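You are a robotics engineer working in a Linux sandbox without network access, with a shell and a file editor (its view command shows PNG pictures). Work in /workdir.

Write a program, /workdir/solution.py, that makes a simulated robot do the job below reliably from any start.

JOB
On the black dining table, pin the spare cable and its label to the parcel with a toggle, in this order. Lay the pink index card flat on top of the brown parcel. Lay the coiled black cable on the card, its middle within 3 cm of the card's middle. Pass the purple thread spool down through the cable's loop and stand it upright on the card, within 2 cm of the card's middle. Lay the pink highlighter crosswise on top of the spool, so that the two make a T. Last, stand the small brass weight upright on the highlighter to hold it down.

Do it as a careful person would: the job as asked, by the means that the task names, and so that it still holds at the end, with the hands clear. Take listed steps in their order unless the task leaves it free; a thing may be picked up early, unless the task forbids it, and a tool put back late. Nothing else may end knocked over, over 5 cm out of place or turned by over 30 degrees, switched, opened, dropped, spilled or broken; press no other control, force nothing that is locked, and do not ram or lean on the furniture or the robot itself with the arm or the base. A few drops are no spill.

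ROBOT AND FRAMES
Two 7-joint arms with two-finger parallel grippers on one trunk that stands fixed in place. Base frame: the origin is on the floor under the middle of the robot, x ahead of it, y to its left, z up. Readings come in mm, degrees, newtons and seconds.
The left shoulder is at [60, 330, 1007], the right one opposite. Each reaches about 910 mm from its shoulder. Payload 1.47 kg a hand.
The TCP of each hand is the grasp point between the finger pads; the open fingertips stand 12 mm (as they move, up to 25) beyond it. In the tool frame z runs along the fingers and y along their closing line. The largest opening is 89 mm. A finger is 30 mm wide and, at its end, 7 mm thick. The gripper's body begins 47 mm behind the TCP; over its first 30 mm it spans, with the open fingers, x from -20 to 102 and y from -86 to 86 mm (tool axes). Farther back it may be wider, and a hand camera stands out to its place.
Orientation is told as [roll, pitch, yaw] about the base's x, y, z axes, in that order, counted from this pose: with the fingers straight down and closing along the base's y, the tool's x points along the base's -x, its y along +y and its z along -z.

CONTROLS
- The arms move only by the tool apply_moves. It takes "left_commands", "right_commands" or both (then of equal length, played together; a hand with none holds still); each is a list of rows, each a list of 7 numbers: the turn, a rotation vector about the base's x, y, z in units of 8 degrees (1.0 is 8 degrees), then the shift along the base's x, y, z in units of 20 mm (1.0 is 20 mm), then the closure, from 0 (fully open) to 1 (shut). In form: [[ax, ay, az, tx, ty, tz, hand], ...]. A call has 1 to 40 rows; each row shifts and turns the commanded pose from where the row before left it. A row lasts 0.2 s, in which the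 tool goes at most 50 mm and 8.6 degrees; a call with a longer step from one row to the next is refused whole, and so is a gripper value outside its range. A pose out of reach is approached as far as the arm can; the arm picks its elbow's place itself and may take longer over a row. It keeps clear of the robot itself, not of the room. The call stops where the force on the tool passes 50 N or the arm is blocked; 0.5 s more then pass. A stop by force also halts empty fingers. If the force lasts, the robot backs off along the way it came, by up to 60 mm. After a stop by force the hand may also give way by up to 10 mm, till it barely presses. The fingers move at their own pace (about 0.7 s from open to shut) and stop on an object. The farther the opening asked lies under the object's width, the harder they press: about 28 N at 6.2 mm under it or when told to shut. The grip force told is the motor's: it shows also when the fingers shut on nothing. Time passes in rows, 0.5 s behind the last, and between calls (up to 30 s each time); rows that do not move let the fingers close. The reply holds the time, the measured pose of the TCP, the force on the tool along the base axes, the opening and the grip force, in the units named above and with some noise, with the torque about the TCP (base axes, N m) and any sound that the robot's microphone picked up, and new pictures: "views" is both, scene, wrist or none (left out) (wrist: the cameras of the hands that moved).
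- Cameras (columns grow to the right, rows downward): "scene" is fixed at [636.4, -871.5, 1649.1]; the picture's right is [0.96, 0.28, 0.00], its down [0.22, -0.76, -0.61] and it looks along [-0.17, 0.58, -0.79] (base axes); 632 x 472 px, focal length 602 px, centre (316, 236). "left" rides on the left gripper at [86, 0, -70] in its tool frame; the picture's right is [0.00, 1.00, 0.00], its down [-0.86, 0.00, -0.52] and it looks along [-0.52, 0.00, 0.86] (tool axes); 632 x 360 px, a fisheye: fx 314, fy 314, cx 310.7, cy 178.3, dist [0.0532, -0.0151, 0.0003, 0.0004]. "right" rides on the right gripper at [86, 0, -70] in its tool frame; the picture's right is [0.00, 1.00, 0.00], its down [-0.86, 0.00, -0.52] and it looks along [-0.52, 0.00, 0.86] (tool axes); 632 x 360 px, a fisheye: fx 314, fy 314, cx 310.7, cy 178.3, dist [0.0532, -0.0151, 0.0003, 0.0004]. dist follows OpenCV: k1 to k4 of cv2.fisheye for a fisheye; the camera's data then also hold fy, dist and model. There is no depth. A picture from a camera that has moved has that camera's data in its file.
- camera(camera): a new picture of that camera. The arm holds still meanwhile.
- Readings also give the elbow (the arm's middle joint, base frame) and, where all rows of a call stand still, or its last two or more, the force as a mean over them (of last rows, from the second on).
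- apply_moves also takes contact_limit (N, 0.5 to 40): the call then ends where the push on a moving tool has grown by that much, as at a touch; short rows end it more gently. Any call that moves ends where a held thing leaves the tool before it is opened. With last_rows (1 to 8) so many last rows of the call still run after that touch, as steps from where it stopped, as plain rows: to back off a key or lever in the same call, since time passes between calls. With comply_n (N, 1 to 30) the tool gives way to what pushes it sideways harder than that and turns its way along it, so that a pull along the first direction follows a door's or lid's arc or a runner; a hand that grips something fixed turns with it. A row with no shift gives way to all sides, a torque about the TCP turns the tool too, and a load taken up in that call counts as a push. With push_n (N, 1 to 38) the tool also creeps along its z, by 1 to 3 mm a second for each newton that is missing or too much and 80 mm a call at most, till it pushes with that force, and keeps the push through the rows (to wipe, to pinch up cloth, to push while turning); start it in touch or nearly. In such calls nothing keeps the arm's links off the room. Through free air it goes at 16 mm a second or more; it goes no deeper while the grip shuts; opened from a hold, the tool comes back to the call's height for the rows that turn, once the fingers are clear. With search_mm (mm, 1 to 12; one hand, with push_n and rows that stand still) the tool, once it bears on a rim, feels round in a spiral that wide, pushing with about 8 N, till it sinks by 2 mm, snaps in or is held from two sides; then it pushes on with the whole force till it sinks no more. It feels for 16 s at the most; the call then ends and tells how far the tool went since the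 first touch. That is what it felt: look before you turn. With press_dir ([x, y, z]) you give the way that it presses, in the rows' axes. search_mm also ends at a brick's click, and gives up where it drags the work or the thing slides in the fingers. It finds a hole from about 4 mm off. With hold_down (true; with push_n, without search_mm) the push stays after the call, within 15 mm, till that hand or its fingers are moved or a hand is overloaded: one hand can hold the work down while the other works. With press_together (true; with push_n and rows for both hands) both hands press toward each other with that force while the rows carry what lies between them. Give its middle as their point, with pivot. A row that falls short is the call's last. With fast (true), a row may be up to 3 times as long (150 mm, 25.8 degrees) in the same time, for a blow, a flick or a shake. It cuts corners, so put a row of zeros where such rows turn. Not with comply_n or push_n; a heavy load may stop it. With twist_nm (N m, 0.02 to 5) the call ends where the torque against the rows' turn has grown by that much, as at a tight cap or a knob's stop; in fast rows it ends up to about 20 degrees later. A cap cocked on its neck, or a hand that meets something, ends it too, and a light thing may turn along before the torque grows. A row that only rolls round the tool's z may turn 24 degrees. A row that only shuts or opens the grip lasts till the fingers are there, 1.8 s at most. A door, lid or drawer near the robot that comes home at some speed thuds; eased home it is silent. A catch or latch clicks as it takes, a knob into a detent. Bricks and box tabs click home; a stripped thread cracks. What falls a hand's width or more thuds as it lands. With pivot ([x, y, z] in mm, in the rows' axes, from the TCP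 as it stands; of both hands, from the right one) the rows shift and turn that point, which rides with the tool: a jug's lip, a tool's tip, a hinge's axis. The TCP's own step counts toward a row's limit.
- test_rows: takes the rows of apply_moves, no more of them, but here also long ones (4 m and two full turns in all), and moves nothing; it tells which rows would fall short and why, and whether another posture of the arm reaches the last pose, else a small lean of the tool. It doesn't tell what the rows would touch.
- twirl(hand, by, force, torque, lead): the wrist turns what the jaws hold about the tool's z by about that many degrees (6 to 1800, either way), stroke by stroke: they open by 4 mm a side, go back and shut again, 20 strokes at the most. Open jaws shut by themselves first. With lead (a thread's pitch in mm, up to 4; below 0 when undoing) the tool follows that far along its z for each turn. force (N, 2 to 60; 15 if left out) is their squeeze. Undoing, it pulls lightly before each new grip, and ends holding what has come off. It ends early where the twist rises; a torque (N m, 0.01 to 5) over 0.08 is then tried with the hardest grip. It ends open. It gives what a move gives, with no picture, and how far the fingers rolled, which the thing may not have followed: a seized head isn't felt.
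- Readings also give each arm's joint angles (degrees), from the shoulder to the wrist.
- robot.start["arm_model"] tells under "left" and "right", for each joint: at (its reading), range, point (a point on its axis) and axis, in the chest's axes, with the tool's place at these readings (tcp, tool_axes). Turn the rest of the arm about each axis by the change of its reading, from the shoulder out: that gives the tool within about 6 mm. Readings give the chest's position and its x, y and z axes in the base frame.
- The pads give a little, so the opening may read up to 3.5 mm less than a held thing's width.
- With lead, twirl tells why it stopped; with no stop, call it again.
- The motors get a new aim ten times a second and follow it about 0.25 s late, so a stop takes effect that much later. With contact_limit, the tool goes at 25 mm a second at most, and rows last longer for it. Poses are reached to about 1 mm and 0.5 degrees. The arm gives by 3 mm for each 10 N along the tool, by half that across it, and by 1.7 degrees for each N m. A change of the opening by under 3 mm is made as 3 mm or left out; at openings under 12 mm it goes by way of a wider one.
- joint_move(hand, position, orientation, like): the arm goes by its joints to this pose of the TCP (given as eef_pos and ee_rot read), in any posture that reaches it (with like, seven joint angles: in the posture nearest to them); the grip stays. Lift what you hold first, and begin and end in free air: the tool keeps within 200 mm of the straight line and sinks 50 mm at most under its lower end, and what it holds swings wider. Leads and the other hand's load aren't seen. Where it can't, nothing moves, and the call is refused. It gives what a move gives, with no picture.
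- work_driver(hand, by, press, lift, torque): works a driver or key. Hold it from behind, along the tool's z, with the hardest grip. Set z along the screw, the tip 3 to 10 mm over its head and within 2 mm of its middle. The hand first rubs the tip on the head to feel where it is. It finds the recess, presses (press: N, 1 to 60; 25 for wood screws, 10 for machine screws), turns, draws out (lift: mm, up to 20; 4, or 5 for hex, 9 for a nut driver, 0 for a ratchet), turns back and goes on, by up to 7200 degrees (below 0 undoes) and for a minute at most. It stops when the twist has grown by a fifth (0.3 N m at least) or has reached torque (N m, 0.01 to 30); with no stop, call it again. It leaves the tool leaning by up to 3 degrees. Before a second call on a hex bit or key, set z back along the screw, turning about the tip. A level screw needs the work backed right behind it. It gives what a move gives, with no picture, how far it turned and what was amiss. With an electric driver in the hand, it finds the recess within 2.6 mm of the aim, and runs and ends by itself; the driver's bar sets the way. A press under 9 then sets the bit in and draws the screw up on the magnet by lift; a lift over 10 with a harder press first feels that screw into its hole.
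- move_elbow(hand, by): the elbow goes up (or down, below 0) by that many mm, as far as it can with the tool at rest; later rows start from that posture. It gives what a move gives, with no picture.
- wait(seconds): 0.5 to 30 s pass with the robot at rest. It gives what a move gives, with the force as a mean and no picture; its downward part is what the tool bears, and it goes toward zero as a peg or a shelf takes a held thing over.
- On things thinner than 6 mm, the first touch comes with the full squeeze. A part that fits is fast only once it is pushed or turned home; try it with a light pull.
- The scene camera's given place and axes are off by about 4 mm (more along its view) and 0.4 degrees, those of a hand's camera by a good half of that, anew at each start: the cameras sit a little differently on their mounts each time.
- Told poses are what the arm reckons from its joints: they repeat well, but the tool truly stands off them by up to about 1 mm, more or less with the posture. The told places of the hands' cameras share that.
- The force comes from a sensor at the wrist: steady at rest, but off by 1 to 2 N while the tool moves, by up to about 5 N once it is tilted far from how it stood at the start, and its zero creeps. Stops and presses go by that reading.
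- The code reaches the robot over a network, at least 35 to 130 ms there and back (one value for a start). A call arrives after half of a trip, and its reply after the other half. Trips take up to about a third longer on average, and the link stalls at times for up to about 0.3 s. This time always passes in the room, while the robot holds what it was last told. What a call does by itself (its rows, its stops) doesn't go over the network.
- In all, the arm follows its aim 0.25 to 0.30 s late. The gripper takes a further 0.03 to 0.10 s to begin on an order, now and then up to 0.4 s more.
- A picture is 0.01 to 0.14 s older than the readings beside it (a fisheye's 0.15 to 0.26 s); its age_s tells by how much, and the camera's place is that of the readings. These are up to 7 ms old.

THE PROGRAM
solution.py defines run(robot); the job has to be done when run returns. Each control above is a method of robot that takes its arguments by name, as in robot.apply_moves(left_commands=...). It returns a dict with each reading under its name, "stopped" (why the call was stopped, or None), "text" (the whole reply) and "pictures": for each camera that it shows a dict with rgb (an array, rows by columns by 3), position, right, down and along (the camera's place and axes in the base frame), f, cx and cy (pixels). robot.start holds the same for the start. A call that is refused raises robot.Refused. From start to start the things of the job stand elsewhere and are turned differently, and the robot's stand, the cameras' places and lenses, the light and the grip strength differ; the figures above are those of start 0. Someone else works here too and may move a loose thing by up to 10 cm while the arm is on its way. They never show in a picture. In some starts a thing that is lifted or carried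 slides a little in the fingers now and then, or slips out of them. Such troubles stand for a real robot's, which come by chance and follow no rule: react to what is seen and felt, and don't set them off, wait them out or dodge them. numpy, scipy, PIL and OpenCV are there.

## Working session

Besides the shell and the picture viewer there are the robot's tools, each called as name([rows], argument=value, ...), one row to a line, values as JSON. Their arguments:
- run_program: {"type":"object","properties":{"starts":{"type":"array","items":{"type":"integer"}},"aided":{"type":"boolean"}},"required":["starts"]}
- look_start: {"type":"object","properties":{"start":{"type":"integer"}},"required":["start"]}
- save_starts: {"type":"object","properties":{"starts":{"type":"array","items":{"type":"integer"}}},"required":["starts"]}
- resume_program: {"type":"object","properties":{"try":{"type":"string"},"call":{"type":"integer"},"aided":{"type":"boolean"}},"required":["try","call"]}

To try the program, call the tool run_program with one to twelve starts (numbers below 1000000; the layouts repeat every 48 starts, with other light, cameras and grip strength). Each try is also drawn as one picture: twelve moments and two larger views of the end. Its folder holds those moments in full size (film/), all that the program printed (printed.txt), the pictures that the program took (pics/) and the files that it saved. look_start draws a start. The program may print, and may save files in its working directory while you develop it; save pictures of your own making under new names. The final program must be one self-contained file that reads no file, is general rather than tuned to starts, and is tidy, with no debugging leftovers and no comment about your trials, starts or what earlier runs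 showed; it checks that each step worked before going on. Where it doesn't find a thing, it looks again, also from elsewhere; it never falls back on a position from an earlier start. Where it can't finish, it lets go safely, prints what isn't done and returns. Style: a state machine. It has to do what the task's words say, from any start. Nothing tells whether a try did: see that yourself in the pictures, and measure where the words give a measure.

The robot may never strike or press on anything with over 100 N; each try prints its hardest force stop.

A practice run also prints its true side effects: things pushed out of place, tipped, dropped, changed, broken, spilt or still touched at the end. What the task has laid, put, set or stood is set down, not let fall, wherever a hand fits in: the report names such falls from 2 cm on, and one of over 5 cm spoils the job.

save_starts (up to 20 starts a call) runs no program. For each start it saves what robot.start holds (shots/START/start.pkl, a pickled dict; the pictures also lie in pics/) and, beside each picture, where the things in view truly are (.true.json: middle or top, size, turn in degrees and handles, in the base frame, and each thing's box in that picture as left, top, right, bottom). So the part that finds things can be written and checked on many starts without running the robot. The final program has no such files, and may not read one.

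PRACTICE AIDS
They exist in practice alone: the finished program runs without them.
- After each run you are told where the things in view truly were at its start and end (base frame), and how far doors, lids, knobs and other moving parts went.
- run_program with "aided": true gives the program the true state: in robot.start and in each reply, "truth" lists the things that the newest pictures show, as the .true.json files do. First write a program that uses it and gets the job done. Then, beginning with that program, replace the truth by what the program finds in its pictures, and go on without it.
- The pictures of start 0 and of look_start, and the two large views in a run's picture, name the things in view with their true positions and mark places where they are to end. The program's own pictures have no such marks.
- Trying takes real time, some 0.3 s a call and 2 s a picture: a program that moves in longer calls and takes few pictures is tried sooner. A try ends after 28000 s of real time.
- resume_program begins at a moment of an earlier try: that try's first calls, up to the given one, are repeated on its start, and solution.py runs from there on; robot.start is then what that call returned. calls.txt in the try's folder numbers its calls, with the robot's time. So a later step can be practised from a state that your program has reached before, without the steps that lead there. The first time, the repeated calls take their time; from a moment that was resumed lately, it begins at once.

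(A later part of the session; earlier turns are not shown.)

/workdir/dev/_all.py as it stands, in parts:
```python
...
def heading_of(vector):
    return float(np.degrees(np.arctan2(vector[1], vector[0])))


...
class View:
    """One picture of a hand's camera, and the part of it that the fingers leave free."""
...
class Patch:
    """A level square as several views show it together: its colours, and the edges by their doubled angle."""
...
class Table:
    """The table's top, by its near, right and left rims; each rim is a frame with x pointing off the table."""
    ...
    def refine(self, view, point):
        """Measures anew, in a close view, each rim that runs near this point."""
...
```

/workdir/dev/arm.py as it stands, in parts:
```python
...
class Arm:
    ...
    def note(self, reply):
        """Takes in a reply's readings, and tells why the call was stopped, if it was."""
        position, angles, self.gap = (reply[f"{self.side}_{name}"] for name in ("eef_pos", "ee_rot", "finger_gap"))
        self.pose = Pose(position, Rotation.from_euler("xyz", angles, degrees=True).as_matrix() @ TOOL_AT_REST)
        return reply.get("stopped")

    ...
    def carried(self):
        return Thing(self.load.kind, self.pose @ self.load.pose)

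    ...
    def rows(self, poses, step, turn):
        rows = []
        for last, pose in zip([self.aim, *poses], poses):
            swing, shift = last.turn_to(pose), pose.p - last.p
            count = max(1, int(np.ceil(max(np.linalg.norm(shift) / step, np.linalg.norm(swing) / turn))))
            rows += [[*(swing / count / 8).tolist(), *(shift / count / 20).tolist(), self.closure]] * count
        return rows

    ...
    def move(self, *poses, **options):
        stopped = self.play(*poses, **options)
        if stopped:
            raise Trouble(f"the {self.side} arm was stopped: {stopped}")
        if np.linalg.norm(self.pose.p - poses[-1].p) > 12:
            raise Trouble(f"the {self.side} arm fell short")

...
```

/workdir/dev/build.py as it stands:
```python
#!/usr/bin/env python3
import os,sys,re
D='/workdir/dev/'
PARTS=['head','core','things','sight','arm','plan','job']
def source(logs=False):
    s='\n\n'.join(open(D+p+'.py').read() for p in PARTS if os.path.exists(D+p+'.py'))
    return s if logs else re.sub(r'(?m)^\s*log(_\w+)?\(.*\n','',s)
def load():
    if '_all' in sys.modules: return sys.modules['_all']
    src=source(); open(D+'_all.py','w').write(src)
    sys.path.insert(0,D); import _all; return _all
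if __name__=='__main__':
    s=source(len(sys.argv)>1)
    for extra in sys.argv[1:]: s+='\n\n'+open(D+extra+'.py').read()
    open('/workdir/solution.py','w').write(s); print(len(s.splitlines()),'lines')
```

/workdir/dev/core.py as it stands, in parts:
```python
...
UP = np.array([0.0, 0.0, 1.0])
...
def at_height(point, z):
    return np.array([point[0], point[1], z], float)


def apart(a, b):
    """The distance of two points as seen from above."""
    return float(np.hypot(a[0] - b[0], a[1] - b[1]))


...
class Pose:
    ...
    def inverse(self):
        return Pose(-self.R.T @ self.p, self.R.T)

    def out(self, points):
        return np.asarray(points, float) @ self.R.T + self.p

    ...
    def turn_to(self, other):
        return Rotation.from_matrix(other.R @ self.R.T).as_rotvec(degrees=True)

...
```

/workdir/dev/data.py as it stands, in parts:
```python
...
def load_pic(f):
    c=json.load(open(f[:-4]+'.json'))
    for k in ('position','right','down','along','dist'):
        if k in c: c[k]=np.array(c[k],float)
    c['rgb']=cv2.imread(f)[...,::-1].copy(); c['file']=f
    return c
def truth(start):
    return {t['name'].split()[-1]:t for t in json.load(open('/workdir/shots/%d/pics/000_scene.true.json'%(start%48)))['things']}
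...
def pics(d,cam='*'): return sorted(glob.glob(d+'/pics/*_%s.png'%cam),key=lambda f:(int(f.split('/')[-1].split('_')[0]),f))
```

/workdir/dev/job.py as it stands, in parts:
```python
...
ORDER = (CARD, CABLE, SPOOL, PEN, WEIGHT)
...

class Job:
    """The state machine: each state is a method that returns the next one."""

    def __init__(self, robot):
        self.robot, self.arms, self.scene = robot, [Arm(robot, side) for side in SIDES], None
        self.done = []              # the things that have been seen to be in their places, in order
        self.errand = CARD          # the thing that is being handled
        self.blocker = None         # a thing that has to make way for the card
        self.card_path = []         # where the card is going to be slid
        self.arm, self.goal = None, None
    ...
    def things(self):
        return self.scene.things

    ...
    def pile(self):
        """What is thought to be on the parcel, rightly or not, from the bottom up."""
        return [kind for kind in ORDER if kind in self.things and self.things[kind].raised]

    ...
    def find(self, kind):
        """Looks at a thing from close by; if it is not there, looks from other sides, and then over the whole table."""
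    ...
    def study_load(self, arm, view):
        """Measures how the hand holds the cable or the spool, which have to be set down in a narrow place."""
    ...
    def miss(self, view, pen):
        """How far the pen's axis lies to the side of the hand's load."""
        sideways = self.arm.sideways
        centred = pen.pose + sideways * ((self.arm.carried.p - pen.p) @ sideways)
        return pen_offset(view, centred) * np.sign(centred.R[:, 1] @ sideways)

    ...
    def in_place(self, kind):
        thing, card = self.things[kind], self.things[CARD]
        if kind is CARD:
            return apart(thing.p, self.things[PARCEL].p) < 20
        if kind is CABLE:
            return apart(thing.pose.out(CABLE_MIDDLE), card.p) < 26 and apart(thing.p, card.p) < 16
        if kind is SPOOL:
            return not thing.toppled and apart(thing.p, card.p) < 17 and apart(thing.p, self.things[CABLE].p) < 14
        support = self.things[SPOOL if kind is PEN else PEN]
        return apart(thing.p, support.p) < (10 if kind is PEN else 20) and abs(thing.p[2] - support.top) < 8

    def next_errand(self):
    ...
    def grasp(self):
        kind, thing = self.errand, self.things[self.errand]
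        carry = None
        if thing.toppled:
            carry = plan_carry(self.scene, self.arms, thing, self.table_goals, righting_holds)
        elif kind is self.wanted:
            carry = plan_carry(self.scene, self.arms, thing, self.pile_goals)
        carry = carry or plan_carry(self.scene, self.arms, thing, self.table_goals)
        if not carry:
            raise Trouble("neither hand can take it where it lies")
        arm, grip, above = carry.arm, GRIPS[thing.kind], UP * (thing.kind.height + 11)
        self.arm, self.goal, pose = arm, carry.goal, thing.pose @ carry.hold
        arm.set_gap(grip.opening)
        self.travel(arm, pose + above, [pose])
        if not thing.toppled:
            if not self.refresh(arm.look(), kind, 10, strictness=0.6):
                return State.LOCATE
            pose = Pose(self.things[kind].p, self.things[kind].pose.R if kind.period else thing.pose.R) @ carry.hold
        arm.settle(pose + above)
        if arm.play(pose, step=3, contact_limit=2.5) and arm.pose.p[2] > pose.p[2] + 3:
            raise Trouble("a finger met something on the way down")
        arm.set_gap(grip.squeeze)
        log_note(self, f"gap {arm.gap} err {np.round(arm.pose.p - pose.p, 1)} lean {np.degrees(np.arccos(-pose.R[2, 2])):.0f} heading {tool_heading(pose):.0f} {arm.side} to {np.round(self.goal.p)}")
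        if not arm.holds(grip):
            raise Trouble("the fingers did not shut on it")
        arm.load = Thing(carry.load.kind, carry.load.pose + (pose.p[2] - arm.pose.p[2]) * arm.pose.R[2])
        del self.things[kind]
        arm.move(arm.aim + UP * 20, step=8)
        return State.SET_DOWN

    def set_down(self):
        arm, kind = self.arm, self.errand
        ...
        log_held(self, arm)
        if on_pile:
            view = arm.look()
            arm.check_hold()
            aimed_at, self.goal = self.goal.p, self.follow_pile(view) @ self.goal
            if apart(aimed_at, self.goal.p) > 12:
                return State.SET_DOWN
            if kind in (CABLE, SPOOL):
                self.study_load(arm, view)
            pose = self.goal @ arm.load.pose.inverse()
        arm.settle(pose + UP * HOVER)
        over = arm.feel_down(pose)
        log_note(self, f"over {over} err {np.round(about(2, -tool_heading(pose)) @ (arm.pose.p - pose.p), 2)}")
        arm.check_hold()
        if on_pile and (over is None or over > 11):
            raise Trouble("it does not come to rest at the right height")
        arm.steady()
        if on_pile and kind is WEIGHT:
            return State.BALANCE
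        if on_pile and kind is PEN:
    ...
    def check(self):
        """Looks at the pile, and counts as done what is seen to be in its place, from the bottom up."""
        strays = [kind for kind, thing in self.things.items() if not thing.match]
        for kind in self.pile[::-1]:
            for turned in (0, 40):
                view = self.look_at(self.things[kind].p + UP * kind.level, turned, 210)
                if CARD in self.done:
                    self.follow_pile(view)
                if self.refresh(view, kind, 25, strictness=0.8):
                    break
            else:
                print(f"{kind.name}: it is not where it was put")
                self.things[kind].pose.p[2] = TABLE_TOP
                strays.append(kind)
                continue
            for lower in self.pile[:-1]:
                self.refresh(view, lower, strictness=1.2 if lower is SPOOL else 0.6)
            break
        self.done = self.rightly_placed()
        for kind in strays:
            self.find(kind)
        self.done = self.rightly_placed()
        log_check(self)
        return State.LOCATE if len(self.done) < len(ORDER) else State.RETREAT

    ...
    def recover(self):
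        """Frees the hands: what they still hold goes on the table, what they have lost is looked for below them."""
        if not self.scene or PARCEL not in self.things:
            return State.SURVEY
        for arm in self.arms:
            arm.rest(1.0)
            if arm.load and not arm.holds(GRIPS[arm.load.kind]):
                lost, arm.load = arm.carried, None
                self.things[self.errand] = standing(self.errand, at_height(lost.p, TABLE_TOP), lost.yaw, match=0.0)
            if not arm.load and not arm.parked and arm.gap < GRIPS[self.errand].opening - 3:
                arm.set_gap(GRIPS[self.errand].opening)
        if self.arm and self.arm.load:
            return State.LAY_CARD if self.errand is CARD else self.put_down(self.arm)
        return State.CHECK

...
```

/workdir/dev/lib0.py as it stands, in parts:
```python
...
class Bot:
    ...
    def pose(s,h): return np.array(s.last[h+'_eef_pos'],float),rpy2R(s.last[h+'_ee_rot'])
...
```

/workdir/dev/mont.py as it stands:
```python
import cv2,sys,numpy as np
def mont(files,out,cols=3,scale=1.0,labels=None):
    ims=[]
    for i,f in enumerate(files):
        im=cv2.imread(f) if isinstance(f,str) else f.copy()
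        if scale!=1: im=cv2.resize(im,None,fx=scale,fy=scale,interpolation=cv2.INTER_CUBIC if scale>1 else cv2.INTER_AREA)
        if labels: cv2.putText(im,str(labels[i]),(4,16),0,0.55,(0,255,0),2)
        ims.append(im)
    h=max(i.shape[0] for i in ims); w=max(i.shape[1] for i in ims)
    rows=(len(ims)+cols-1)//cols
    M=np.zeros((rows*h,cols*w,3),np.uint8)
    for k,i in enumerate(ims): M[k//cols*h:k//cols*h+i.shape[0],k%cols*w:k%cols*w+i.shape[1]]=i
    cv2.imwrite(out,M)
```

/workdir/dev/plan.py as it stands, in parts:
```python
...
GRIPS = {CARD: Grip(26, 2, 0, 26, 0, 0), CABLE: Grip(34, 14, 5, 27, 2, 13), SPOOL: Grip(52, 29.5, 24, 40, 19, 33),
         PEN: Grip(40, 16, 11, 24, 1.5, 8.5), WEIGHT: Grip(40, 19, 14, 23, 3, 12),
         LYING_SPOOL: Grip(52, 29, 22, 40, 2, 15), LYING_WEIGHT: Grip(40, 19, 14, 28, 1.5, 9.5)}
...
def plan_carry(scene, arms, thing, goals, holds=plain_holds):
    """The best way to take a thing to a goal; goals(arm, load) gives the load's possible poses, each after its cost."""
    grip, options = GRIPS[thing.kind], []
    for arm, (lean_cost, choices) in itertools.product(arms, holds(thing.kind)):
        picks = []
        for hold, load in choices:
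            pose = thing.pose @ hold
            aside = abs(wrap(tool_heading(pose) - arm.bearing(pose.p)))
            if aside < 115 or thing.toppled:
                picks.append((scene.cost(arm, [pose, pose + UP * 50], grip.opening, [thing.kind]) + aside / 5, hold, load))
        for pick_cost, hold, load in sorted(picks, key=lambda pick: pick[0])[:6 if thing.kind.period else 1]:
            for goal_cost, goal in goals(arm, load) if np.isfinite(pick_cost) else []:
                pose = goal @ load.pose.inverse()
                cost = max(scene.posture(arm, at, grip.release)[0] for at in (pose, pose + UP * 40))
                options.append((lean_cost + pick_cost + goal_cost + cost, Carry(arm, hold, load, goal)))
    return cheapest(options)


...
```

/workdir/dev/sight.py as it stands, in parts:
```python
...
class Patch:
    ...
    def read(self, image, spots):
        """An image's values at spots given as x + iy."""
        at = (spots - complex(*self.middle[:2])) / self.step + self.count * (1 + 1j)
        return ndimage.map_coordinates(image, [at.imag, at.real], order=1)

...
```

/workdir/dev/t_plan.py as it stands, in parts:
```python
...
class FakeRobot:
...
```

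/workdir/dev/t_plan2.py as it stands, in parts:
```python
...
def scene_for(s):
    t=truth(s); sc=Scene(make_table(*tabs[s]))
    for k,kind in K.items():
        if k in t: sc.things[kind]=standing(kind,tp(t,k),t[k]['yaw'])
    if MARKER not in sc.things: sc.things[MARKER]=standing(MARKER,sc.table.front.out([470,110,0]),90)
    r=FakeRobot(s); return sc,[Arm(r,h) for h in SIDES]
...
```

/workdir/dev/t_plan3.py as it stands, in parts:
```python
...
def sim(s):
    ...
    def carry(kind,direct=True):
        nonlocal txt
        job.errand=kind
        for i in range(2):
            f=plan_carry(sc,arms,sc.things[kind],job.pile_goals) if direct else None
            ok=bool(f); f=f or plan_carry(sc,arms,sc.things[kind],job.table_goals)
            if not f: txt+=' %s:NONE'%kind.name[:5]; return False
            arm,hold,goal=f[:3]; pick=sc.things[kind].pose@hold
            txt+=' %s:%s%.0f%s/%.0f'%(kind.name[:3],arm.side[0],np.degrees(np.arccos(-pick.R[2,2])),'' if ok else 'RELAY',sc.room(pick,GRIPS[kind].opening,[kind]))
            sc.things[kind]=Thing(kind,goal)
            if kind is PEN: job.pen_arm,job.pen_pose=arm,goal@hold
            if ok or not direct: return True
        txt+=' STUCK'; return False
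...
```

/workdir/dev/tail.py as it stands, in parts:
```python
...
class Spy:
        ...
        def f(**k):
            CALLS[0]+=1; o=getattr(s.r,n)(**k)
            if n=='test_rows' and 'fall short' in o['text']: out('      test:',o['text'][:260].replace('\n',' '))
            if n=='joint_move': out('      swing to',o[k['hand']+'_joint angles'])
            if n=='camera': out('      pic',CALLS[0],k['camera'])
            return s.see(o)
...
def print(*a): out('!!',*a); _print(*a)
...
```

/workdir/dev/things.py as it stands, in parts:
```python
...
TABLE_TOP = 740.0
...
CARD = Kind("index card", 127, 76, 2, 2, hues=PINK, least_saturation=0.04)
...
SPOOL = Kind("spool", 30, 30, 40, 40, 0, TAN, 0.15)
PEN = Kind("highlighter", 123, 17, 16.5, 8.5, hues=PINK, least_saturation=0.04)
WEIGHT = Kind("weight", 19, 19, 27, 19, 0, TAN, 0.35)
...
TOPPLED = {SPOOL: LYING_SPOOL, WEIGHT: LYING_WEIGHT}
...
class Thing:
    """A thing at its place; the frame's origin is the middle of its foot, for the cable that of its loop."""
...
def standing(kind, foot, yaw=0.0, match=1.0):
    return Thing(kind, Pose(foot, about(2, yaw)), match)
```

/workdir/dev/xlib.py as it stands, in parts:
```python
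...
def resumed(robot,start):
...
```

```bash
cd /workdir/dev; python3 - <<'E'
j=open('job.py').read()
j=j.replace('''        strays = [kind for kind, thing in self.things.items() if not thing.match]
        for kind in self.pile[::-1]:''','''        for kind in self.pile[::-1]:''')
j=j.replace('''                self.things[kind].pose.p[2] = TABLE_TOP
                strays.append(kind)
''','''                self.things[kind] = stray(kind, self.things[kind])
''')
j=j.replace('''        for kind in strays:
            self.find(kind)
''','''        for kind in ORDER:
            if kind in self.things and not self.things[kind].match:
                self.find(kind)
''')
j=j.replace('''                self.things[self.errand] = standing(self.errand, at_height(lost.p, TABLE_TOP), lost.yaw, match=0.0)
''','''                arrived = self.errand is not CARD and apart(lost.p, self.goal.p) < 15
                self.things[self.errand] = Thing(lost.kind, self.goal) if arrived else stray(self.errand, lost)
''')
j=j.replace('''class Job:
''','''def stray(kind, last_seen):
    """A stand-in for a thing that has fallen, until it is found again."""
    return standing(kind, at_height(last_seen.p, TABLE_TOP), last_seen.yaw, match=0.0)


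class Job:
''')
j=j.replace('''        support = self.things[SPOOL if kind is PEN else PEN]
        return apart(thing.p, support.p) < (10 if kind is PEN else 20) and abs(thing.p[2] - support.top) < 8
''','''        support, leeway = (self.things[SPOOL], 10) if kind is PEN else (self.things[PEN], 20)
        return bool(self.pen_arm) and apart(thing.p, support.p) < leeway and abs(thing.p[2] - support.top) < 8
''')
j=j.replace('''        del self.things[kind]
        arm.move(arm.aim + UP * 20, step=8)
''','''        del self.things[kind]
        if kind is PEN:
            self.pen_arm = None
        arm.move(arm.aim + UP * 20, step=8)
''')
j=j.replace('''                self.study_load(arm, view)
            pose''','''                self.study_load(arm, view)
            if kind is WEIGHT:
                self.goal += arm.sideways * ((arm.carried.p - self.goal.p) @ arm.sideways + self.miss(view, self.things[PEN]))
            pose''')
open('job.py','w').write(j)
p=open('plan.py').read()
p=p.replace('''    grip, options = GRIPS[thing.kind], []
    for arm, (lean_cost''','''    grip, options = GRIPS[thing.kind], []
    exempt = [other.kind for other in scene.things.values() if other is thing or other.top < thing.p[2] + 1]
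    for arm, (lean_cost''')
p=p.replace("grip.opening, [thing.kind]) + aside / 5, hold, load))","grip.opening, exempt) + aside / 5, hold, load))")
open('plan.py','w').write(p)
t=open('t_plan3.py').read()
t=t.replace("arm,hold,goal=f[:3]; pick","arm,hold,goal=f.arm,f.hold,f.goal; pick").replace("job.pen_arm,job.pen_pose=arm,goal@hold","job.pen_arm,job.pen_hold=arm,hold")
open('t_plan3.py','w').write(t)
E
cat > t_right.py <<'E'
from t_plan2 import *
rng=np.random.default_rng(0); res=Counter()
for s in range(0,48,2):
    sc,arms=scene_for(s); job=Job(FakeRobot(s)); job.scene=sc; arms=job.arms
    for kind in (SPOOL,WEIGHT):
        job.errand=kind; old=sc.things[kind]; txt=''
        for yaw in rng.uniform(0,360,2):
            th=sc.things[kind]=standing(TOPPLED[kind],old.p,yaw)
            for i in range(3):
                c=plan_carry(sc,arms,th,job.table_goals,righting_holds)
                if c: 
                    pk=th.pose@c.hold; pl=c.goal@c.load.pose.inverse()
                    txt+=' %s%.0f>%.0f turn%.0f'%(c.arm.side[0],np.degrees(np.arccos(-pk.R[2,2])),np.degrees(np.arccos(-pl.R[2,2])),np.linalg.norm(pk.turn_to(pl))); res[kind.name,i]+=1; break
                c=plan_carry(sc,arms,th,job.table_goals)
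                if not c: txt+=' NONE'; res[kind.name,'none']+=1; break
                th=sc.things[kind]=Thing(th.kind,c.goal); txt+=' relay'
            else: res[kind.name,'loop']+=1
        sc.things[kind]=old
        if s<8 or 'NONE' in txt: print(s,kind.name,txt,flush=True)
print(res)
E
(time python3 t_right.py) 2>&1 | tail -22 & python3 t_plan3.py > /tmp/p3.txt 2>&1; wait; grep -c . /tmp/p3.txt; grep -E "NONE|STUCK|NO PINCH|Error|no place" /tmp/p3.txt; head -4 /tmp/p3.txt; grep -c RELAY /tmp/p3.txt
```

```text
0 spool  r28>62 turn169 r28>62 turn106
0 weight  relay r70>20 turn90 NONE
2 spool  l62>28 turn93 r28>62 turn127
2 weight  r62>28 turn90 NONE
4 spool  r20>70 turn91 r20>70 turn103
4 weight  r28>62 turn126 r20>70 turn95
6 spool  r28>62 turn122 r62>28 turn92
6 weight  NONE relay r20>70 turn90
18 weight  relay r20>70 turn90 NONE
28 weight  NONE relay r20>70 turn90
34 weight  r62>28 turn91 NONE
40 weight  r62>28 turn114 NONE
Counter({('spool', 0): 45, ('weight', 0): 32, ('weight', 1): 9, ('weight', 'none'): 7, ('spool', 1): 3})

real	0m11.837s
user	0m11.163s
sys	0m0.134s
48
0 4s  >41/-30r |r s3 t180 p45| cab:l31/208 spo:r31/51 hig:r31/150 wei:r31/inf
1 4s  >196/0r |r s1 t0 p45| cab:l42/34 spo:l31/21 hig:l31/84 wei:l31/84
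2 4s  >139/0r |r s0 t270 p45| cab:l31/106 spo:l31/73 hig:l20/73 wei:l31/42
3 7s  >208/0r >83/-15r |r s0 t270 p45| cab:l31/49 spo:r52/71 hig:r52/191 wei:r52/inf
15
```

```bash
cd /workdir
python3 dev/build.py tail; python3 -m pyflakes solution.py 2>/dev/null | head
```

```text
1662 lines
```

run_program(starts=[0,1,6,7], aided=true)

```text
start 0: the program ran to its end; ended at 251 s after 152 calls; force stops 0; side effects: parcel was pushed out of place; card was dropped, not set down; picture: runs/020_start0/film.png
truly, at the start (base frame, mm): index card middle [679.0, -446.0, 741.0], turned 168.0 degrees; small parcel middle [782.0, -39.0, 757.0], turned -29.0 degrees; coiled cable middle [655.0, 211.0, 747.0], turned -90.0 degrees; thread spool middle [685.0, -155.0, 760.0], turned -113.0 degrees; highlighter middle [568.0, -199.0, 748.0], turned -155.0 degrees; brass weight middle [680.0, -383.0, 753.0], turned 156.0 degrees
truly, at the end (base frame, mm): index card middle [822.0, -16.0, 758.0], turned 124.0 degrees; small parcel middle [873.0, 35.0, 757.0], turned -56.0 degrees; coiled cable middle [655.0, 211.0, 747.0], turned -90.0 degrees; thread spool middle [685.0, -155.0, 760.0], turned -113.0 degrees; highlighter middle [568.0, -199.0, 748.0], turned -155.0 degrees; brass weight middle [680.0, -383.0, 753.0], turned 156.0 degrees
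truly, parts that move: reading lamp switch slides from 0 (shut) to 4 (open) mm: -0 at the start, -0 to -0 on the way, -0 at the end; reading lamp head turns from -50 (shut) to 0 (open) degrees: 0 at the start, 0 to 0 on the way, 0 at the end
index card: it has left the fingers
index card: neither hand can slide it from there
index card: neither hand can slide it from there
index card: neither hand can slide it from there
index card: neither hand can slide it from there
index card: neither hand can slide it from there
index card: neither hand can slide it from there
index card: neither hand can slide it from there
index card: neither hand can slide it from there
Not in place: index card, cable, spool, highlighter, weight

start 1: the program ran to its end; ended at 444 s after 343 calls; force stops 0; side effects: none; picture: runs/020_start1/film.png
truly, at the start (base frame, mm): index card middle [651.0, -189.0, 741.0], turned -38.0 degrees; small parcel middle [586.0, 191.0, 757.0], turned -88.0 degrees; coiled cable middle [821.0, 10.0, 747.0], turned -90.0 degrees; thread spool middle [587.0, 31.0, 760.0], turned -53.0 degrees; highlighter middle [517.0, -88.0, 748.0], turned -98.0 degrees; brass weight middle [670.0, -56.0, 753.0], turned -11.0 degrees; marker pen middle [901.0, 140.0, 749.0], turned -90.0 degrees
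truly, at the end (base frame, mm): index card middle [591.0, 188.0, 776.0], turned -87.0 degrees; small parcel middle [586.0, 191.0, 757.0], turned -88.0 degrees; coiled cable middle [594.0, 173.0, 784.0], turned -75.0 degrees; thread spool middle [591.0, 192.0, 797.0], turned -43.0 degrees; highlighter middle [597.0, 191.0, 825.0], turned -14.0 degrees; brass weight middle [594.0, 192.0, 846.0], turned 5.0 degrees
truly, parts that move: reading lamp switch slides from 0 (shut) to 4 (open) mm: -0 at the start, -0 to -0 on the way, -0 at the end
index card: the right arm was stopped: stopped in row 3 (right hand): the held thing left the tool; the commanded pose is now the measured one
cable: the left arm was stopped: stopped in row 6 (left hand): the held thing left the tool; the commanded pose is now the measured one
All five things are in place.

start 6: the program ran to its end; ended at 342 s after 242 calls; force stops 0; side effects: none; picture: runs/020_start6/film.png
truly, at the start (base frame, mm): index card middle [631.0, -249.0, 741.0], turned -173.0 degrees; small parcel middle [551.0, 147.0, 757.0], turned 155.0 degrees; coiled cable middle [713.0, 186.0, 747.0], turned -90.0 degrees; thread spool middle [734.0, -179.0, 760.0], turned -47.0 degrees; highlighter middle [472.0, 271.0, 748.0], turned 178.0 degrees; brass weight middle [811.0, -127.0, 753.0], turned -8.0 degrees
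truly, at the end (base frame, mm): index card middle [554.0, 150.0, 776.0], turned 155.0 degrees; small parcel middle [551.0, 147.0, 757.0], turned 155.0 degrees; coiled cable middle [552.0, 135.0, 784.0], turned -94.0 degrees; thread spool middle [555.0, 154.0, 797.0], turned -18.0 degrees; highlighter middle [554.0, 152.0, 825.0], turned -136.0 degrees; brass weight middle [555.0, 152.0, 846.0], turned 21.0 degrees
truly, parts that move: reading lamp switch slides from 0 (shut) to 4 (open) mm: -0 at the start, -0 to -0 on the way, -0 at the end
index card: the right arm was stopped: it finds no way
All five things are in place.

start 7: the program ran to its end; ended at 287 s after 201 calls; force stops 0; side effects: none; picture: runs/020_start7/film.png
truly, at the start (base frame, mm): index card middle [540.0, -416.0, 741.0], turned -115.0 degrees; small parcel middle [647.0, -219.0, 757.0], turned 159.0 degrees; coiled cable middle [807.0, 93.0, 747.0], turned -90.0 degrees; thread spool middle [577.0, -35.0, 760.0], turned 167.0 degrees; highlighter middle [473.0, 232.0, 748.0], turned -74.0 degrees; brass weight middle [691.0, -394.0, 753.0], turned 2.0 degrees; marker pen middle [901.0, 40.0, 749.0], turned -90.0 degrees
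truly, at the end (base frame, mm): index card middle [548.0, -449.0, 741.0], turned -115.0 degrees; small parcel middle [647.0, -219.0, 757.0], turned 159.0 degrees; coiled cable middle [807.0, 93.0, 747.0], turned -90.0 degrees; thread spool middle [577.0, -35.0, 760.0], turned 167.0 degrees; highlighter middle [473.0, 232.0, 748.0], turned -74.0 degrees; brass weight middle [691.0, -394.0, 753.0], turned 2.0 degrees
truly, parts that move: reading lamp switch slides from 0 (shut) to 4 (open) mm: -0 at the start, -0 to -0 on the way, -0 at the end
index card: the fingers did not get hold of its side
index card: the fingers did not get hold of its side
index card: the fingers did not get hold of its side
index card: the fingers did not get hold of its side
index card: the fingers did not get hold of its side
index card: the fingers did not get hold of its side
index card: the fingers did not get hold of its side
index card: the fingers did not get hold of its side
index card: the fingers did not get hold of its side
Not in place: index card, cable, spool, highlighter, weight
```

```bash
cd /workdir/runs; head -70 020_start0/log.txt | cut -c1-190; echo ======; head -50 020_start7/log.txt | cut -c1-220
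```

```text
SURVEY index card  t=0 call 0
      swing to [0.0, -56.6, 0.0, 144.3, 0.0, 70.3, 0.2]
      pic 4 left
      swing to [0.3, -56.7, -0.1, 144.4, -0.2, 70.2, 0.2]
      pic 8 right
      pic 11 left
      pic 14 left
      pic 19 right
      pic 22 right
    survey parce 0.72/3 card 0.90/4 marke 0.77/? highl 0.84/3 cable 0.54/4 spool 0.81/3 weigh 0.67/3
      pic 28 right
    seen parcel r14 m0.93 [784. -38. 740.] -29 err [2.4 0.7] -0.2
LOCATE index card  t=58 call 28
      pic 32 right
    seen index card r14 m0.92 [ 682. -447.  740.] -12 err [ 2.8 -0.5] -0.4
    seen weight r14 m0.79 [ 683. -384.  740.] 0 err [ 2.7 -1.4] 0.0
SLIDE_CARD index card  t=63 call 32
      pic 39 right
    seen index card r10 m0.60 [ 682. -446.  740.] -12 err [ 2.6 -0.3] -0.3
    slide from [ 682. -447.  740.] -12 to [ 683. -491.  740.] -42 over -0.4 lean 8 h 2 right
      T index card [685.0, -487.0, 741.0] yaw 139.0 tilt 0 [740.0, 742.0]
      T index card [684.0, -489.0, 741.0] yaw 139.0 tilt 0 [740.0, 742.0]
LOCATE index card  t=83 call 43
      pic 48 right
    seen index card r14 m0.87 [ 686. -489.  740.] -41 err [ 2.4 -0.3] 0.2
    seen weight r14 m0.77 [ 682. -385.  740.] 0 err [ 2.4 -1.8] 0.0
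PINCH_CARD index card  t=87 call 48
    right Pinch(side=1, offset=-43.5, roll=90, skew=0)
      swing to [-68.1, 54.0, 34.5, 82.5, 65.4, 76.8, -36.8]
      pic 55 right
    seen index card r10 m0.89 [ 686. -493.  740.] -41 err [ 1.8 -3.8] -0.4
    gap 2.3 None
LAY_CARD index card  t=104 call 59
      T index card [784.0, -38.0, 824.0] yaw 148.0 tilt 45 [794.0, 855.0]
      pic 64 right
    seen parcel r12 m0.32 [785. -43. 740.] -30 err [ 3.4 -4. ] -0.7
    seen parcel r130 m0.45 [792. -55. 740.] -30 err [ 10.3 -16.4] -1.0
      T index card [317.0, -445.0, 994.0] yaw 180.0 tilt 89 [927.0, 1062.0]
      pic 71 left
    seen parcel r14 m0.92 [784. -41. 740.] -29 err [ 2.2 -1.8] -0.5
    seen spool r14 m0.93 [ 687. -157.  740.] 0 err [ 1.7 -2. ] 0.0
LAY_CARD index card  t=123 call 71
      T index card [788.0, -38.0, 820.0] yaw 144.0 tilt 44 [785.0, 854.0]
      pic 77 right
    seen parcel r12 m0.33 [779. -49. 740.] -30 err [-2.8 -9.8] -0.7
    seen parcel r130 m0.46 [793. -56. 740.] -30 err [ 10.8 -17.4] -1.0
      T index card [331.0, -444.0, 984.0] yaw 180.0 tilt 89 [912.0, 1057.0]
      pic 83 left
    seen parcel r14 m0.94 [784. -41. 740.] -29 err [ 2.2 -1.7] -0.4
LAY_CARD index card  t=146 call 83
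      T index card [791.0, -32.0, 814.0] yaw 140.0 tilt 44 [776.0, 851.0]
      T small parcel [827.0, -6.0, 757.0] yaw -51.0 tilt 0 [740.0, 775.0]
      pic 89 right
    seen parcel r12 m0.12 [795. -37. 740.] -24 
    seen parcel r130 m0.49 [829.  -9. 740.] -52 err [ 2.3 -3.2] -0.8
      T index card [329.0, -442.0, 982.0] yaw 179.0 tilt 86 [911.0, 1052.0]
      pic 95 left
    seen parcel r14 m0.14 [800. -31. 740.] -51 
    seen parcel r130 m0.87 [828.  -8. 740.] -51 err [ 1.3 -2.1] -0.3
    seen green marker r14 m0.13 [953.  43. 740.] -91 
LAY_CARD index card  t=168 call 95
      T index card [835.0, 1.0, 815.0] yaw 126.0 tilt 41 [786.0, 844.0]
      T small parcel [873.0, 35.0, 757.0] yaw -56.0 tilt 0 [740.0, 775.0]
      pic 101 right
!! index card: it has left the fingers
RECOVER index card  t=180 call 101
      T index card [822.0, -16.0, 758.0] yaw 124.0 tilt 29 [739.0, 777.0]
CHECK index card  t=184 call 104
      pic 108 right
    seen index card r14 m0.62 [824.  -8. 740.] -55 err [1.6 7.7] 0.7
======
SURVEY index card  t=0 call 0
      swing to [-0.1, -56.5, 0.0, 144.3, 0.1, 70.3, 0.0]
      pic 4 left
      swing to [-0.1, -56.3, 0.0, 144.1, 0.1, 70.5, 0.0]
      pic 8 right
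      pic 11 left
      pic 14 left
      pic 19 right
      pic 22 right
    survey parce 0.74/1 card 0.81/1 marke 0.75/? highl 0.84/2 cable 0.56/4 spool 0.73/1 weigh 0.60/1
      pic 29 right
    seen parcel r14 m0.92 [ 646. -219.  740.] -21 err [-0.6  0. ] -0.2
LOCATE index card  t=57 call 29
      pic 33 right
    seen index card r14 m0.90 [ 539. -415.  740.] 65 err [-0.7  1.2] -0.0
SLIDE_CARD index card  t=62 call 33
      pic 40 right
    seen index card r10 m0.53 [ 539. -414.  740.] 65 err [-0.5  1.8] -0.1
    slide from [ 539. -415.  740.] 65 to [ 544. -448.  740.] 65 over 0.1 lean 8 h -12 right
      T index card [548.0, -449.0, 741.0] yaw -115.0 tilt 0 [740.0, 742.0]
LOCATE index card  t=80 call 45
      pic 50 right
    seen index card r14 m0.87 [ 547. -447.  740.] 65 err [-0.7  1.6] 0.4
PINCH_CARD index card  t=84 call 50
    right Pinch(side=0, offset=0.0, roll=90, skew=0)
      swing to [-72.5, 40.8, 21.8, 98.4, 57.9, 101.8, -46.6]
      pic 57 right
    seen index card r10 m0.87 [ 546. -452.  740.] 65 err [-1.8 -2.8] 0.2
    gap 25.8 stopped in row 3 (right hand): the force on the tool changed by as much as was asked; the commanded pose now lies on the row's line, as far along as the tool got
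!! index card: the fingers did not get hold of its side
RECOVER index card  t=98 call 61
CHECK index card  t=101 call 63
    done 0 card-parcel 250
LOCATE index card  t=101 call 63
      pic 67 right
    seen index card r14 m0.87 [ 547. -448.  740.] 65 err [-0.9  1.2] 0.4
PINCH_CARD index card  t=107 call 67
    right Pinch(side=0, offset=0.0, roll=90, skew=0)
      swing to [-73.0, 40.5, 22.3, 98.7, 57.8, 101.3, -46.2]
      pic 74 right
    seen index card r10 m0.87 [ 546. -452.  740.] 65 err [-1.9 -3.1] 0.2
    gap 25.8 stopped in row 3 (right hand): the force on the tool changed by as much as was asked; the commanded pose now lies on the row's line, as far along as the tool got
!! index card: the fingers did not get hold of its side
RECOVER index card  t=121 call 78
CHECK index card  t=124 call 80
    done 0 card-parcel 250
LOCATE index card  t=124 call 80
      pic 84 right
    seen index card r14 m0.88 [ 547. -448.  740.] 65 err [-0.6  1.2] 0.4
PINCH_CARD index card  t=129 call 84
```

View /workdir/runs/020_start0/film.png

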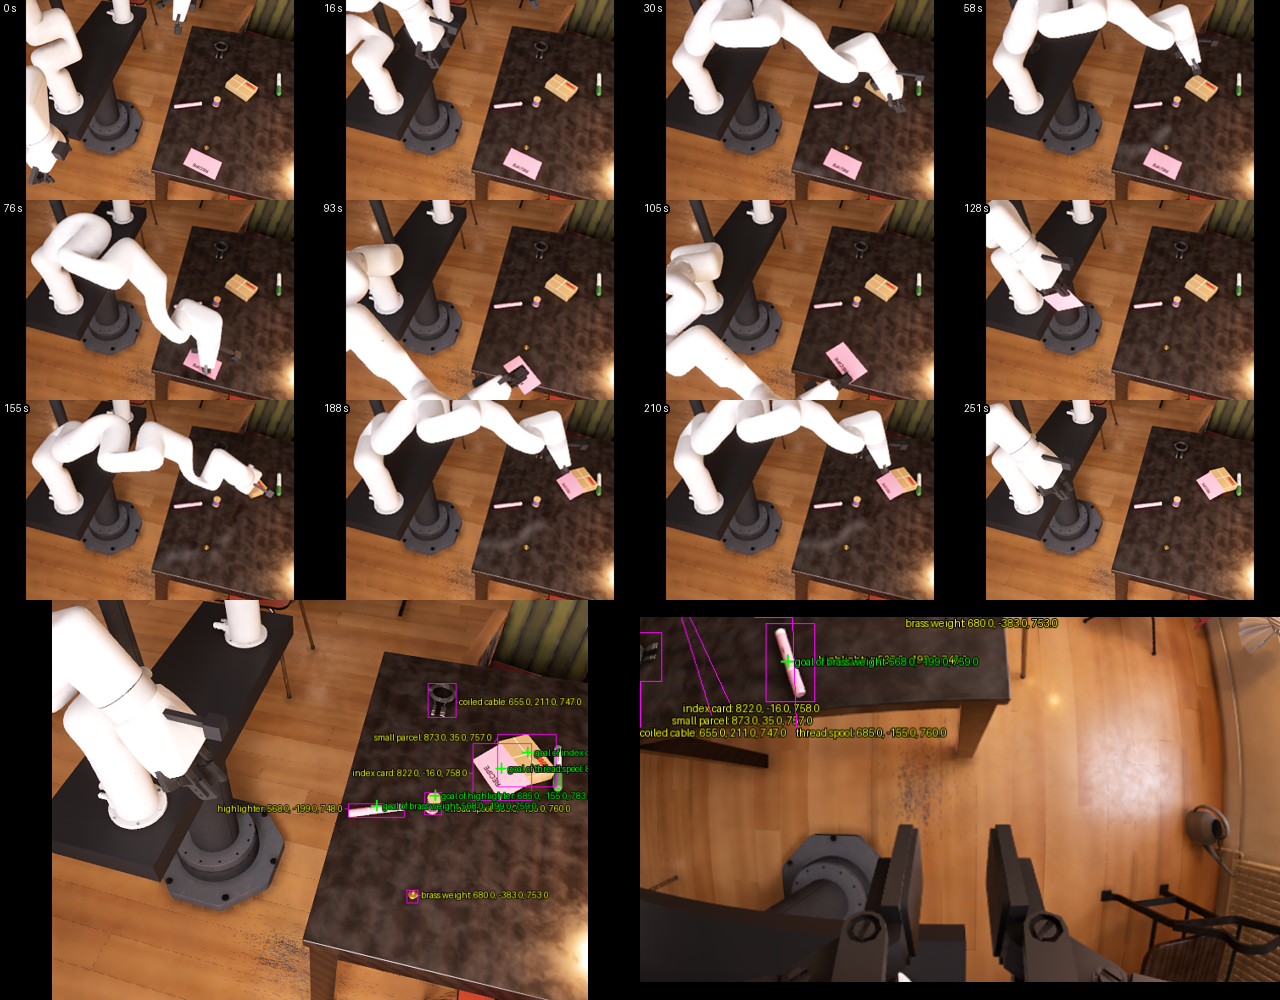

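```bash
cd /workdir; cat dev/m.py; ls runs/020_start0/pics | grep png | tr '\n' ' '; ls runs/020_start7/pics | grep png | head -20| tr '\n' ' '; grep -l "T small parcel" runs/*/log.txt; sed -n 55,64p runs/020_start7/calls.txt | cut -c1-250
```

```text
#!/usr/bin/env python3
# usage: m.py run [cam] [first] [last] [cols] [scale]
import sys,glob; sys.path.insert(0,'/workdir/dev')
from mont import *
a=sys.argv[1:]+[None]*6
d=sorted(glob.glob('/workdir/runs/%03d_*'%int(a[0])))[0]
f=sorted(glob.glob(d+'/pics/*_%s.png'%(a[1] or '*')))
f=[x for x in f if int(a[2] or 1)<=int(x.split('/')[-1].split('_')[0])<=int(a[3] or 9999)]
mont(f,'/workdir/view/a.png',int(a[4] or 3),float(a[5] or 1),[x.split('/')[-1][:-4] for x in f]); print(len(f))
000_left.png 000_right.png 000_scene.png 005_left.png 010_right.png 014_left.png 017_left.png 023_right.png 027_right.png 036_right.png 041_right.png 049_right.png 061_right.png 069_right.png 080_right.png 089_left.png 096_right.png 104_left.png 111_right.png 118_left.png 125_right.png 133_right.png 137_right.png 144_right.png 149_right.png 155_right.png 160_right.png 167_right.png 172_right.png 179_right.png 000_left.png 000_right.png 000_scene.png 005_left.png 010_right.png 014_left.png 017_left.png 023_right.png 027_right.png 036_right.png 041_right.png 049_right.png 062_right.png 070_right.png 083_right.png 091_right.png 103_right.png 111_right.png 123_right.png 131_right.png runs/020_start0/log.txt
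55 90.5 s apply_moves
56 91.6 s wait
57 91.6 s camera
58 94.0 s apply_moves
59 95.1 s apply_moves
60 95.9 s apply_moves
61 98.2 s apply_moves
62 99.8 s wait
63 101.3 s wait
64 102.2 s test_rows
```

```bash
cd /workdir; python3 - <<'E'
import sys; sys.path.insert(0,'dev')
from mont import *
f=['runs/020_start0/pics/080_right.png','runs/020_start7/pics/070_right.png']+sorted(__import__('glob').glob('runs/020_start7/film/*'))[3:5]
print(f); mont(f,'view/a.png',2,1,[x[-16:] for x in f])
E
cat > dev/x2.py <<'E'
def run(robot):
    job=resumed(robot,7); arm=job.arms[1]; r=job.robot
    arm.closure=1-26/89
    out('pose',arm.pose.p,arm.pose.R[:,2])
    o=r.wait(seconds=1); out('rest',o['right_ft_force'])
    for i in range(10):
        o=r.apply_moves(right_commands=arm.rows([arm.aim+arm.pose.R[:,2]*4],4,8),contact_limit=3); arm.note(o); arm.aim=arm.aim+arm.pose.R[:,2]*4
        out(i,o['right_eef_pos'],o['right_ft_force'],o['right_wrist_torque'],o['stopped'],o['right_elbow'],o['right_joint angles'])
        if o['stopped']: break
    o=r.wait(seconds=1); out('rest',o['right_ft_force'],o['right_wrist_torque'])
    r.camera(camera='scene'); r.camera(camera='right')
E
python3 dev/build.py tail xlib x2
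```

```text
['runs/020_start0/pics/080_right.png', 'runs/020_start7/pics/070_right.png', 'runs/020_start7/film/03_65s.png', 'runs/020_start7/film/04_81s.png']
1694 lines
```

View /workdir/view/a.png

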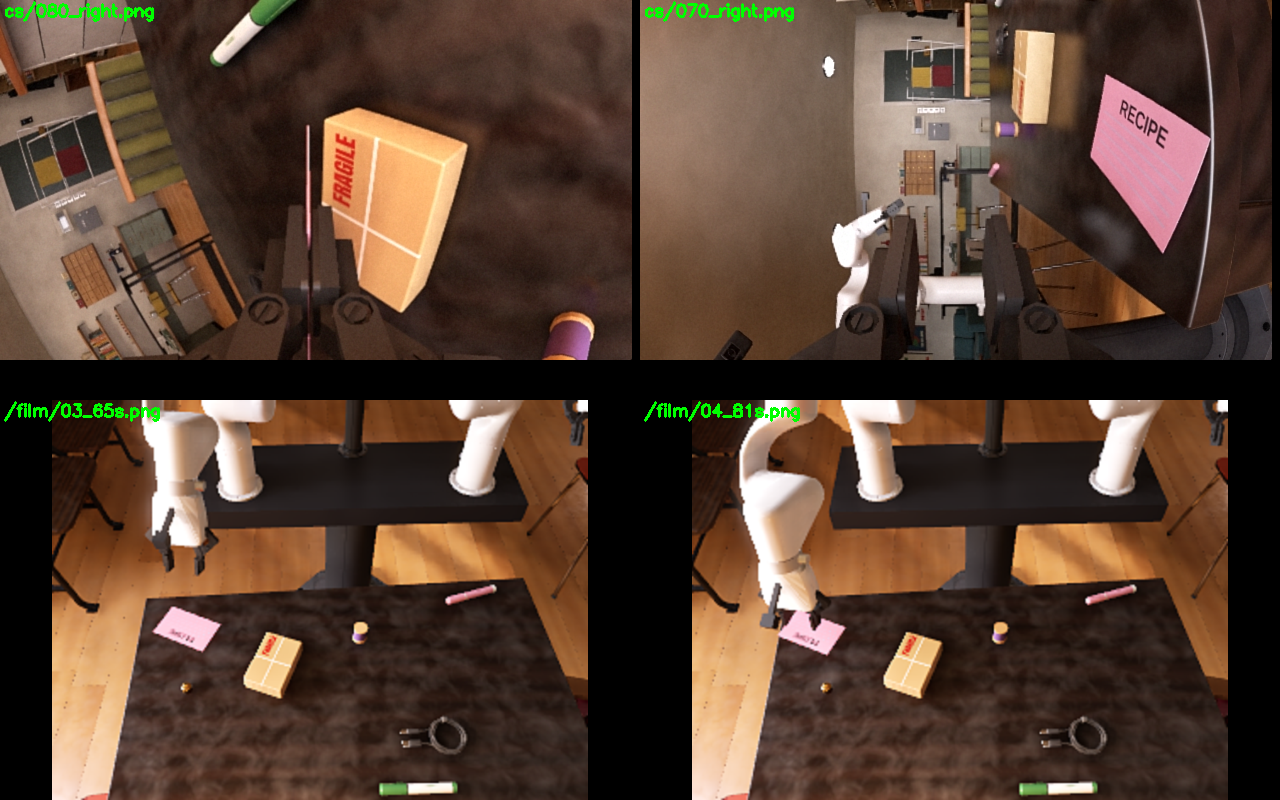

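resume_program(try="runs/020_start7", call=58, aided=true)

```text
start 7: the program ran to its end; ended at 99 s after 6 calls; force stops 0; side effects: none; picture: runs/021_start7/film.png
truly, at the start (base frame, mm): index card middle [540.0, -416.0, 741.0], turned -115.0 degrees; small parcel middle [647.0, -219.0, 757.0], turned 159.0 degrees; coiled cable middle [807.0, 93.0, 747.0], turned -90.0 degrees; thread spool middle [577.0, -35.0, 760.0], turned 167.0 degrees; highlighter middle [473.0, 232.0, 748.0], turned -74.0 degrees; brass weight middle [691.0, -394.0, 753.0], turned 2.0 degrees; marker pen middle [901.0, 40.0, 749.0], turned -90.0 degrees
truly, at the end (base frame, mm): index card middle [548.0, -449.0, 741.0], turned -115.0 degrees; small parcel middle [647.0, -219.0, 757.0], turned 159.0 degrees; coiled cable middle [807.0, 93.0, 747.0], turned -90.0 degrees; thread spool middle [577.0, -35.0, 760.0], turned 167.0 degrees; highlighter middle [473.0, 232.0, 748.0], turned -74.0 degrees; brass weight middle [691.0, -394.0, 753.0], turned 2.0 degrees
```

```bash
cd /workdir; cat runs/021_start7/log.txt | cut -c1-200 | tail -6; cat dev/data.py; cat dev/t_survey.py | head -20; python3 -c "
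import pickle; t=pickle.load(open('dev/tables.pkl','rb')); print(t[7],t[0])"; cat runs/020_start7/pics/036_right.json | head -c 600
```

```text
pose [ 499.9 -551.2  741.3] [ 0.4210222   0.90704362 -0.00349063]
rest [0.6, -2.0, 1.9]
0 [500.4, -551.7, 740.5] [0.3, -2.0, 1.6] [-0.08, 0.04, 0.07] stopped in row 1 (right hand): the force on the tool changed by as much as was asked; the commanded pose now lies on the row's line, as fa
rest [0.9, -2.9, 1.7] [-0.13, 0.04, 0.09]
      pic 5 scene
      pic 6 right
import glob,json,cv2,numpy as np,re
def load_pic(f):
    c=json.load(open(f[:-4]+'.json'))
    for k in ('position','right','down','along','dist'):
        if k in c: c[k]=np.array(c[k],float)
    c['rgb']=cv2.imread(f)[...,::-1].copy(); c['file']=f
    return c
def truth(start):
    return {t['name'].split()[-1]:t for t in json.load(open('/workdir/shots/%d/pics/000_scene.true.json'%(start%48)))['things']}
def runs(n):
    ds=glob.glob('/workdir/runs/%03d_start*'%n)
    return sorted((int(re.findall(r'start(\d+)',d)[0]),d) for d in ds)
def pics(d,cam='*'): return sorted(glob.glob(d+'/pics/*_%s.png'%cam),key=lambda f:(int(f.split('/')[-1].split('_')[0]),f))
import sys,time; sys.path.insert(0,'/workdir/dev')
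from data import *; from mont import *; import build; S=build.load()
from _all import *
K={'parcel':PARCEL,'card':CARD,'pen':MARKER,'highlighter':PEN,'cable':CABLE,'spool':SPOOL,'weight':WEIGHT}
def tp(t,k):
    p=np.array(t[k]['centre'],float)
    if k=='cable': p=p-about(2,t[k]['yaw'])@[19.5,-2.5,0]
    p[2]=740; return p
if __name__=='__main__':
  ims=[]
  for s,d in runs(11):
    t=truth(s); views=[View(load_pic(x),89) for x in pics(d)[3:7]]
    t0=time.time(); T=Table(views); txt=''
    found={}
    for k,kind in K.items():
        def allowed(g):
            ok=(T.clearance(g)<0)&(T.depth(g)<660)
            for o in found.values(): ok&=o.clearance(g)>kind.width/2-3
            return ok
        mid=(T.rims[1].p+T.rims[2].p)/2-T.rims[0].R[:,0]*250
(436, -516) (485, -516)
{"position": [620.4, -225.0, 1012.9], "right": [0.18, -0.9837, -0.0044], "down": [-0.9776, -0.1794, 0.1099], "along": [-0.1088, -0.0155, -0.994], "f": 314.0, "cx": 310.7, "cy": 178.3, "fy": 314.0, "dist": [0.0532, -0.0151, 0.0003, 0.0004], "model": "fisheye", "age_s": 0.217}
```

```bash
cd /workdir/dev; cat > t_rim.py <<'E'
import sys,time,pickle; sys.path.insert(0,'/workdir/dev')
from data import *; from mont import *; import build; S=build.load()
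from _all import *
tabs=pickle.load(open('tables.pkl','rb'))
ims=[]
for d in sys.argv[1:]:
    s=int(re.findall(r'start(\d+)',d)[0]); f=pics(d)[3:]
    views=[View(load_pic(x),89) for x in f[:6]]; T=Table(views)
    def show(T): return [(np.round(r.p[:2]).tolist(),round(heading_of(r.R[:,0]),1)) for r in T.rims]
    print(d,tabs[s%48],show(T),round(T.match,2))
    c=np.array(truth(s)['card']['centre'],float)
    for x in f[6:12]:
        v=View(load_pic(x),89); T2=Table.__new__(Table); T2.rims=list(T.rims); T2.refine(v,c); print('  ',x[-13:],show(T2)[:2])
    P=Patch(views,[600,-300,740],350,1.2); im=P.rgb.astype(np.uint8).copy()
    for r in T.rims:
        q=(r.out([[0,-500,0],[0,500,0]])[:,:2]-P.middle[:2])/P.step+P.count; cv2.line(im,*[tuple(int(a) for a in k) for k in q],(0,255,0),1)
    ims.append(im[...,::-1])
cv2.imwrite('/workdir/view/a.png',np.hstack(ims))
E
python3 t_rim.py /workdir/runs/020_start7 /workdir/runs/020_start0
```

```text
/workdir/runs/020_start7 (436, -516) [([432.0, 0.0], -178.5), ([515.0, -475.0], -88.5), ([493.0, 376.0], 91.5)] 0.06
   036_right.png [([445.0, -418.0], -178.5), ([515.0, -475.0], -88.5)]
   041_right.png [([445.0, -418.0], -178.5), ([515.0, -475.0], -88.5)]
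   049_right.png [([432.0, 0.0], -178.5), ([515.0, -475.0], -88.5)]
   062_right.png [([446.0, -418.0], -178.5), ([515.0, -475.0], -88.5)]
   070_right.png [([432.0, 0.0], -178.5), ([515.0, -475.0], -88.5)]
   083_right.png [([446.0, -418.0], -178.5), ([515.0, -475.0], -88.5)]
/workdir/runs/020_start0 (485, -516) [([484.0, 2.0], -178.3), ([570.0, -519.0], -88.3), ([542.0, 375.0], 91.8)] 1.81
   036_right.png [([484.0, 2.0], -178.3), ([681.0, -517.0], -88.3)]
   041_right.png [([484.0, 2.0], -178.3), ([681.0, -517.0], -88.3)]
   049_right.png [([484.0, 2.0], -178.3), ([570.0, -519.0], -88.3)]
   061_right.png [([484.0, 2.0], -178.3), ([681.0, -518.0], -88.3)]
   069_right.png [([484.0, 2.0], -178.3), ([681.0, -526.0], -88.3)]
   080_right.png [([484.0, 2.0], -178.3), ([570.0, -519.0], -88.3)]
```

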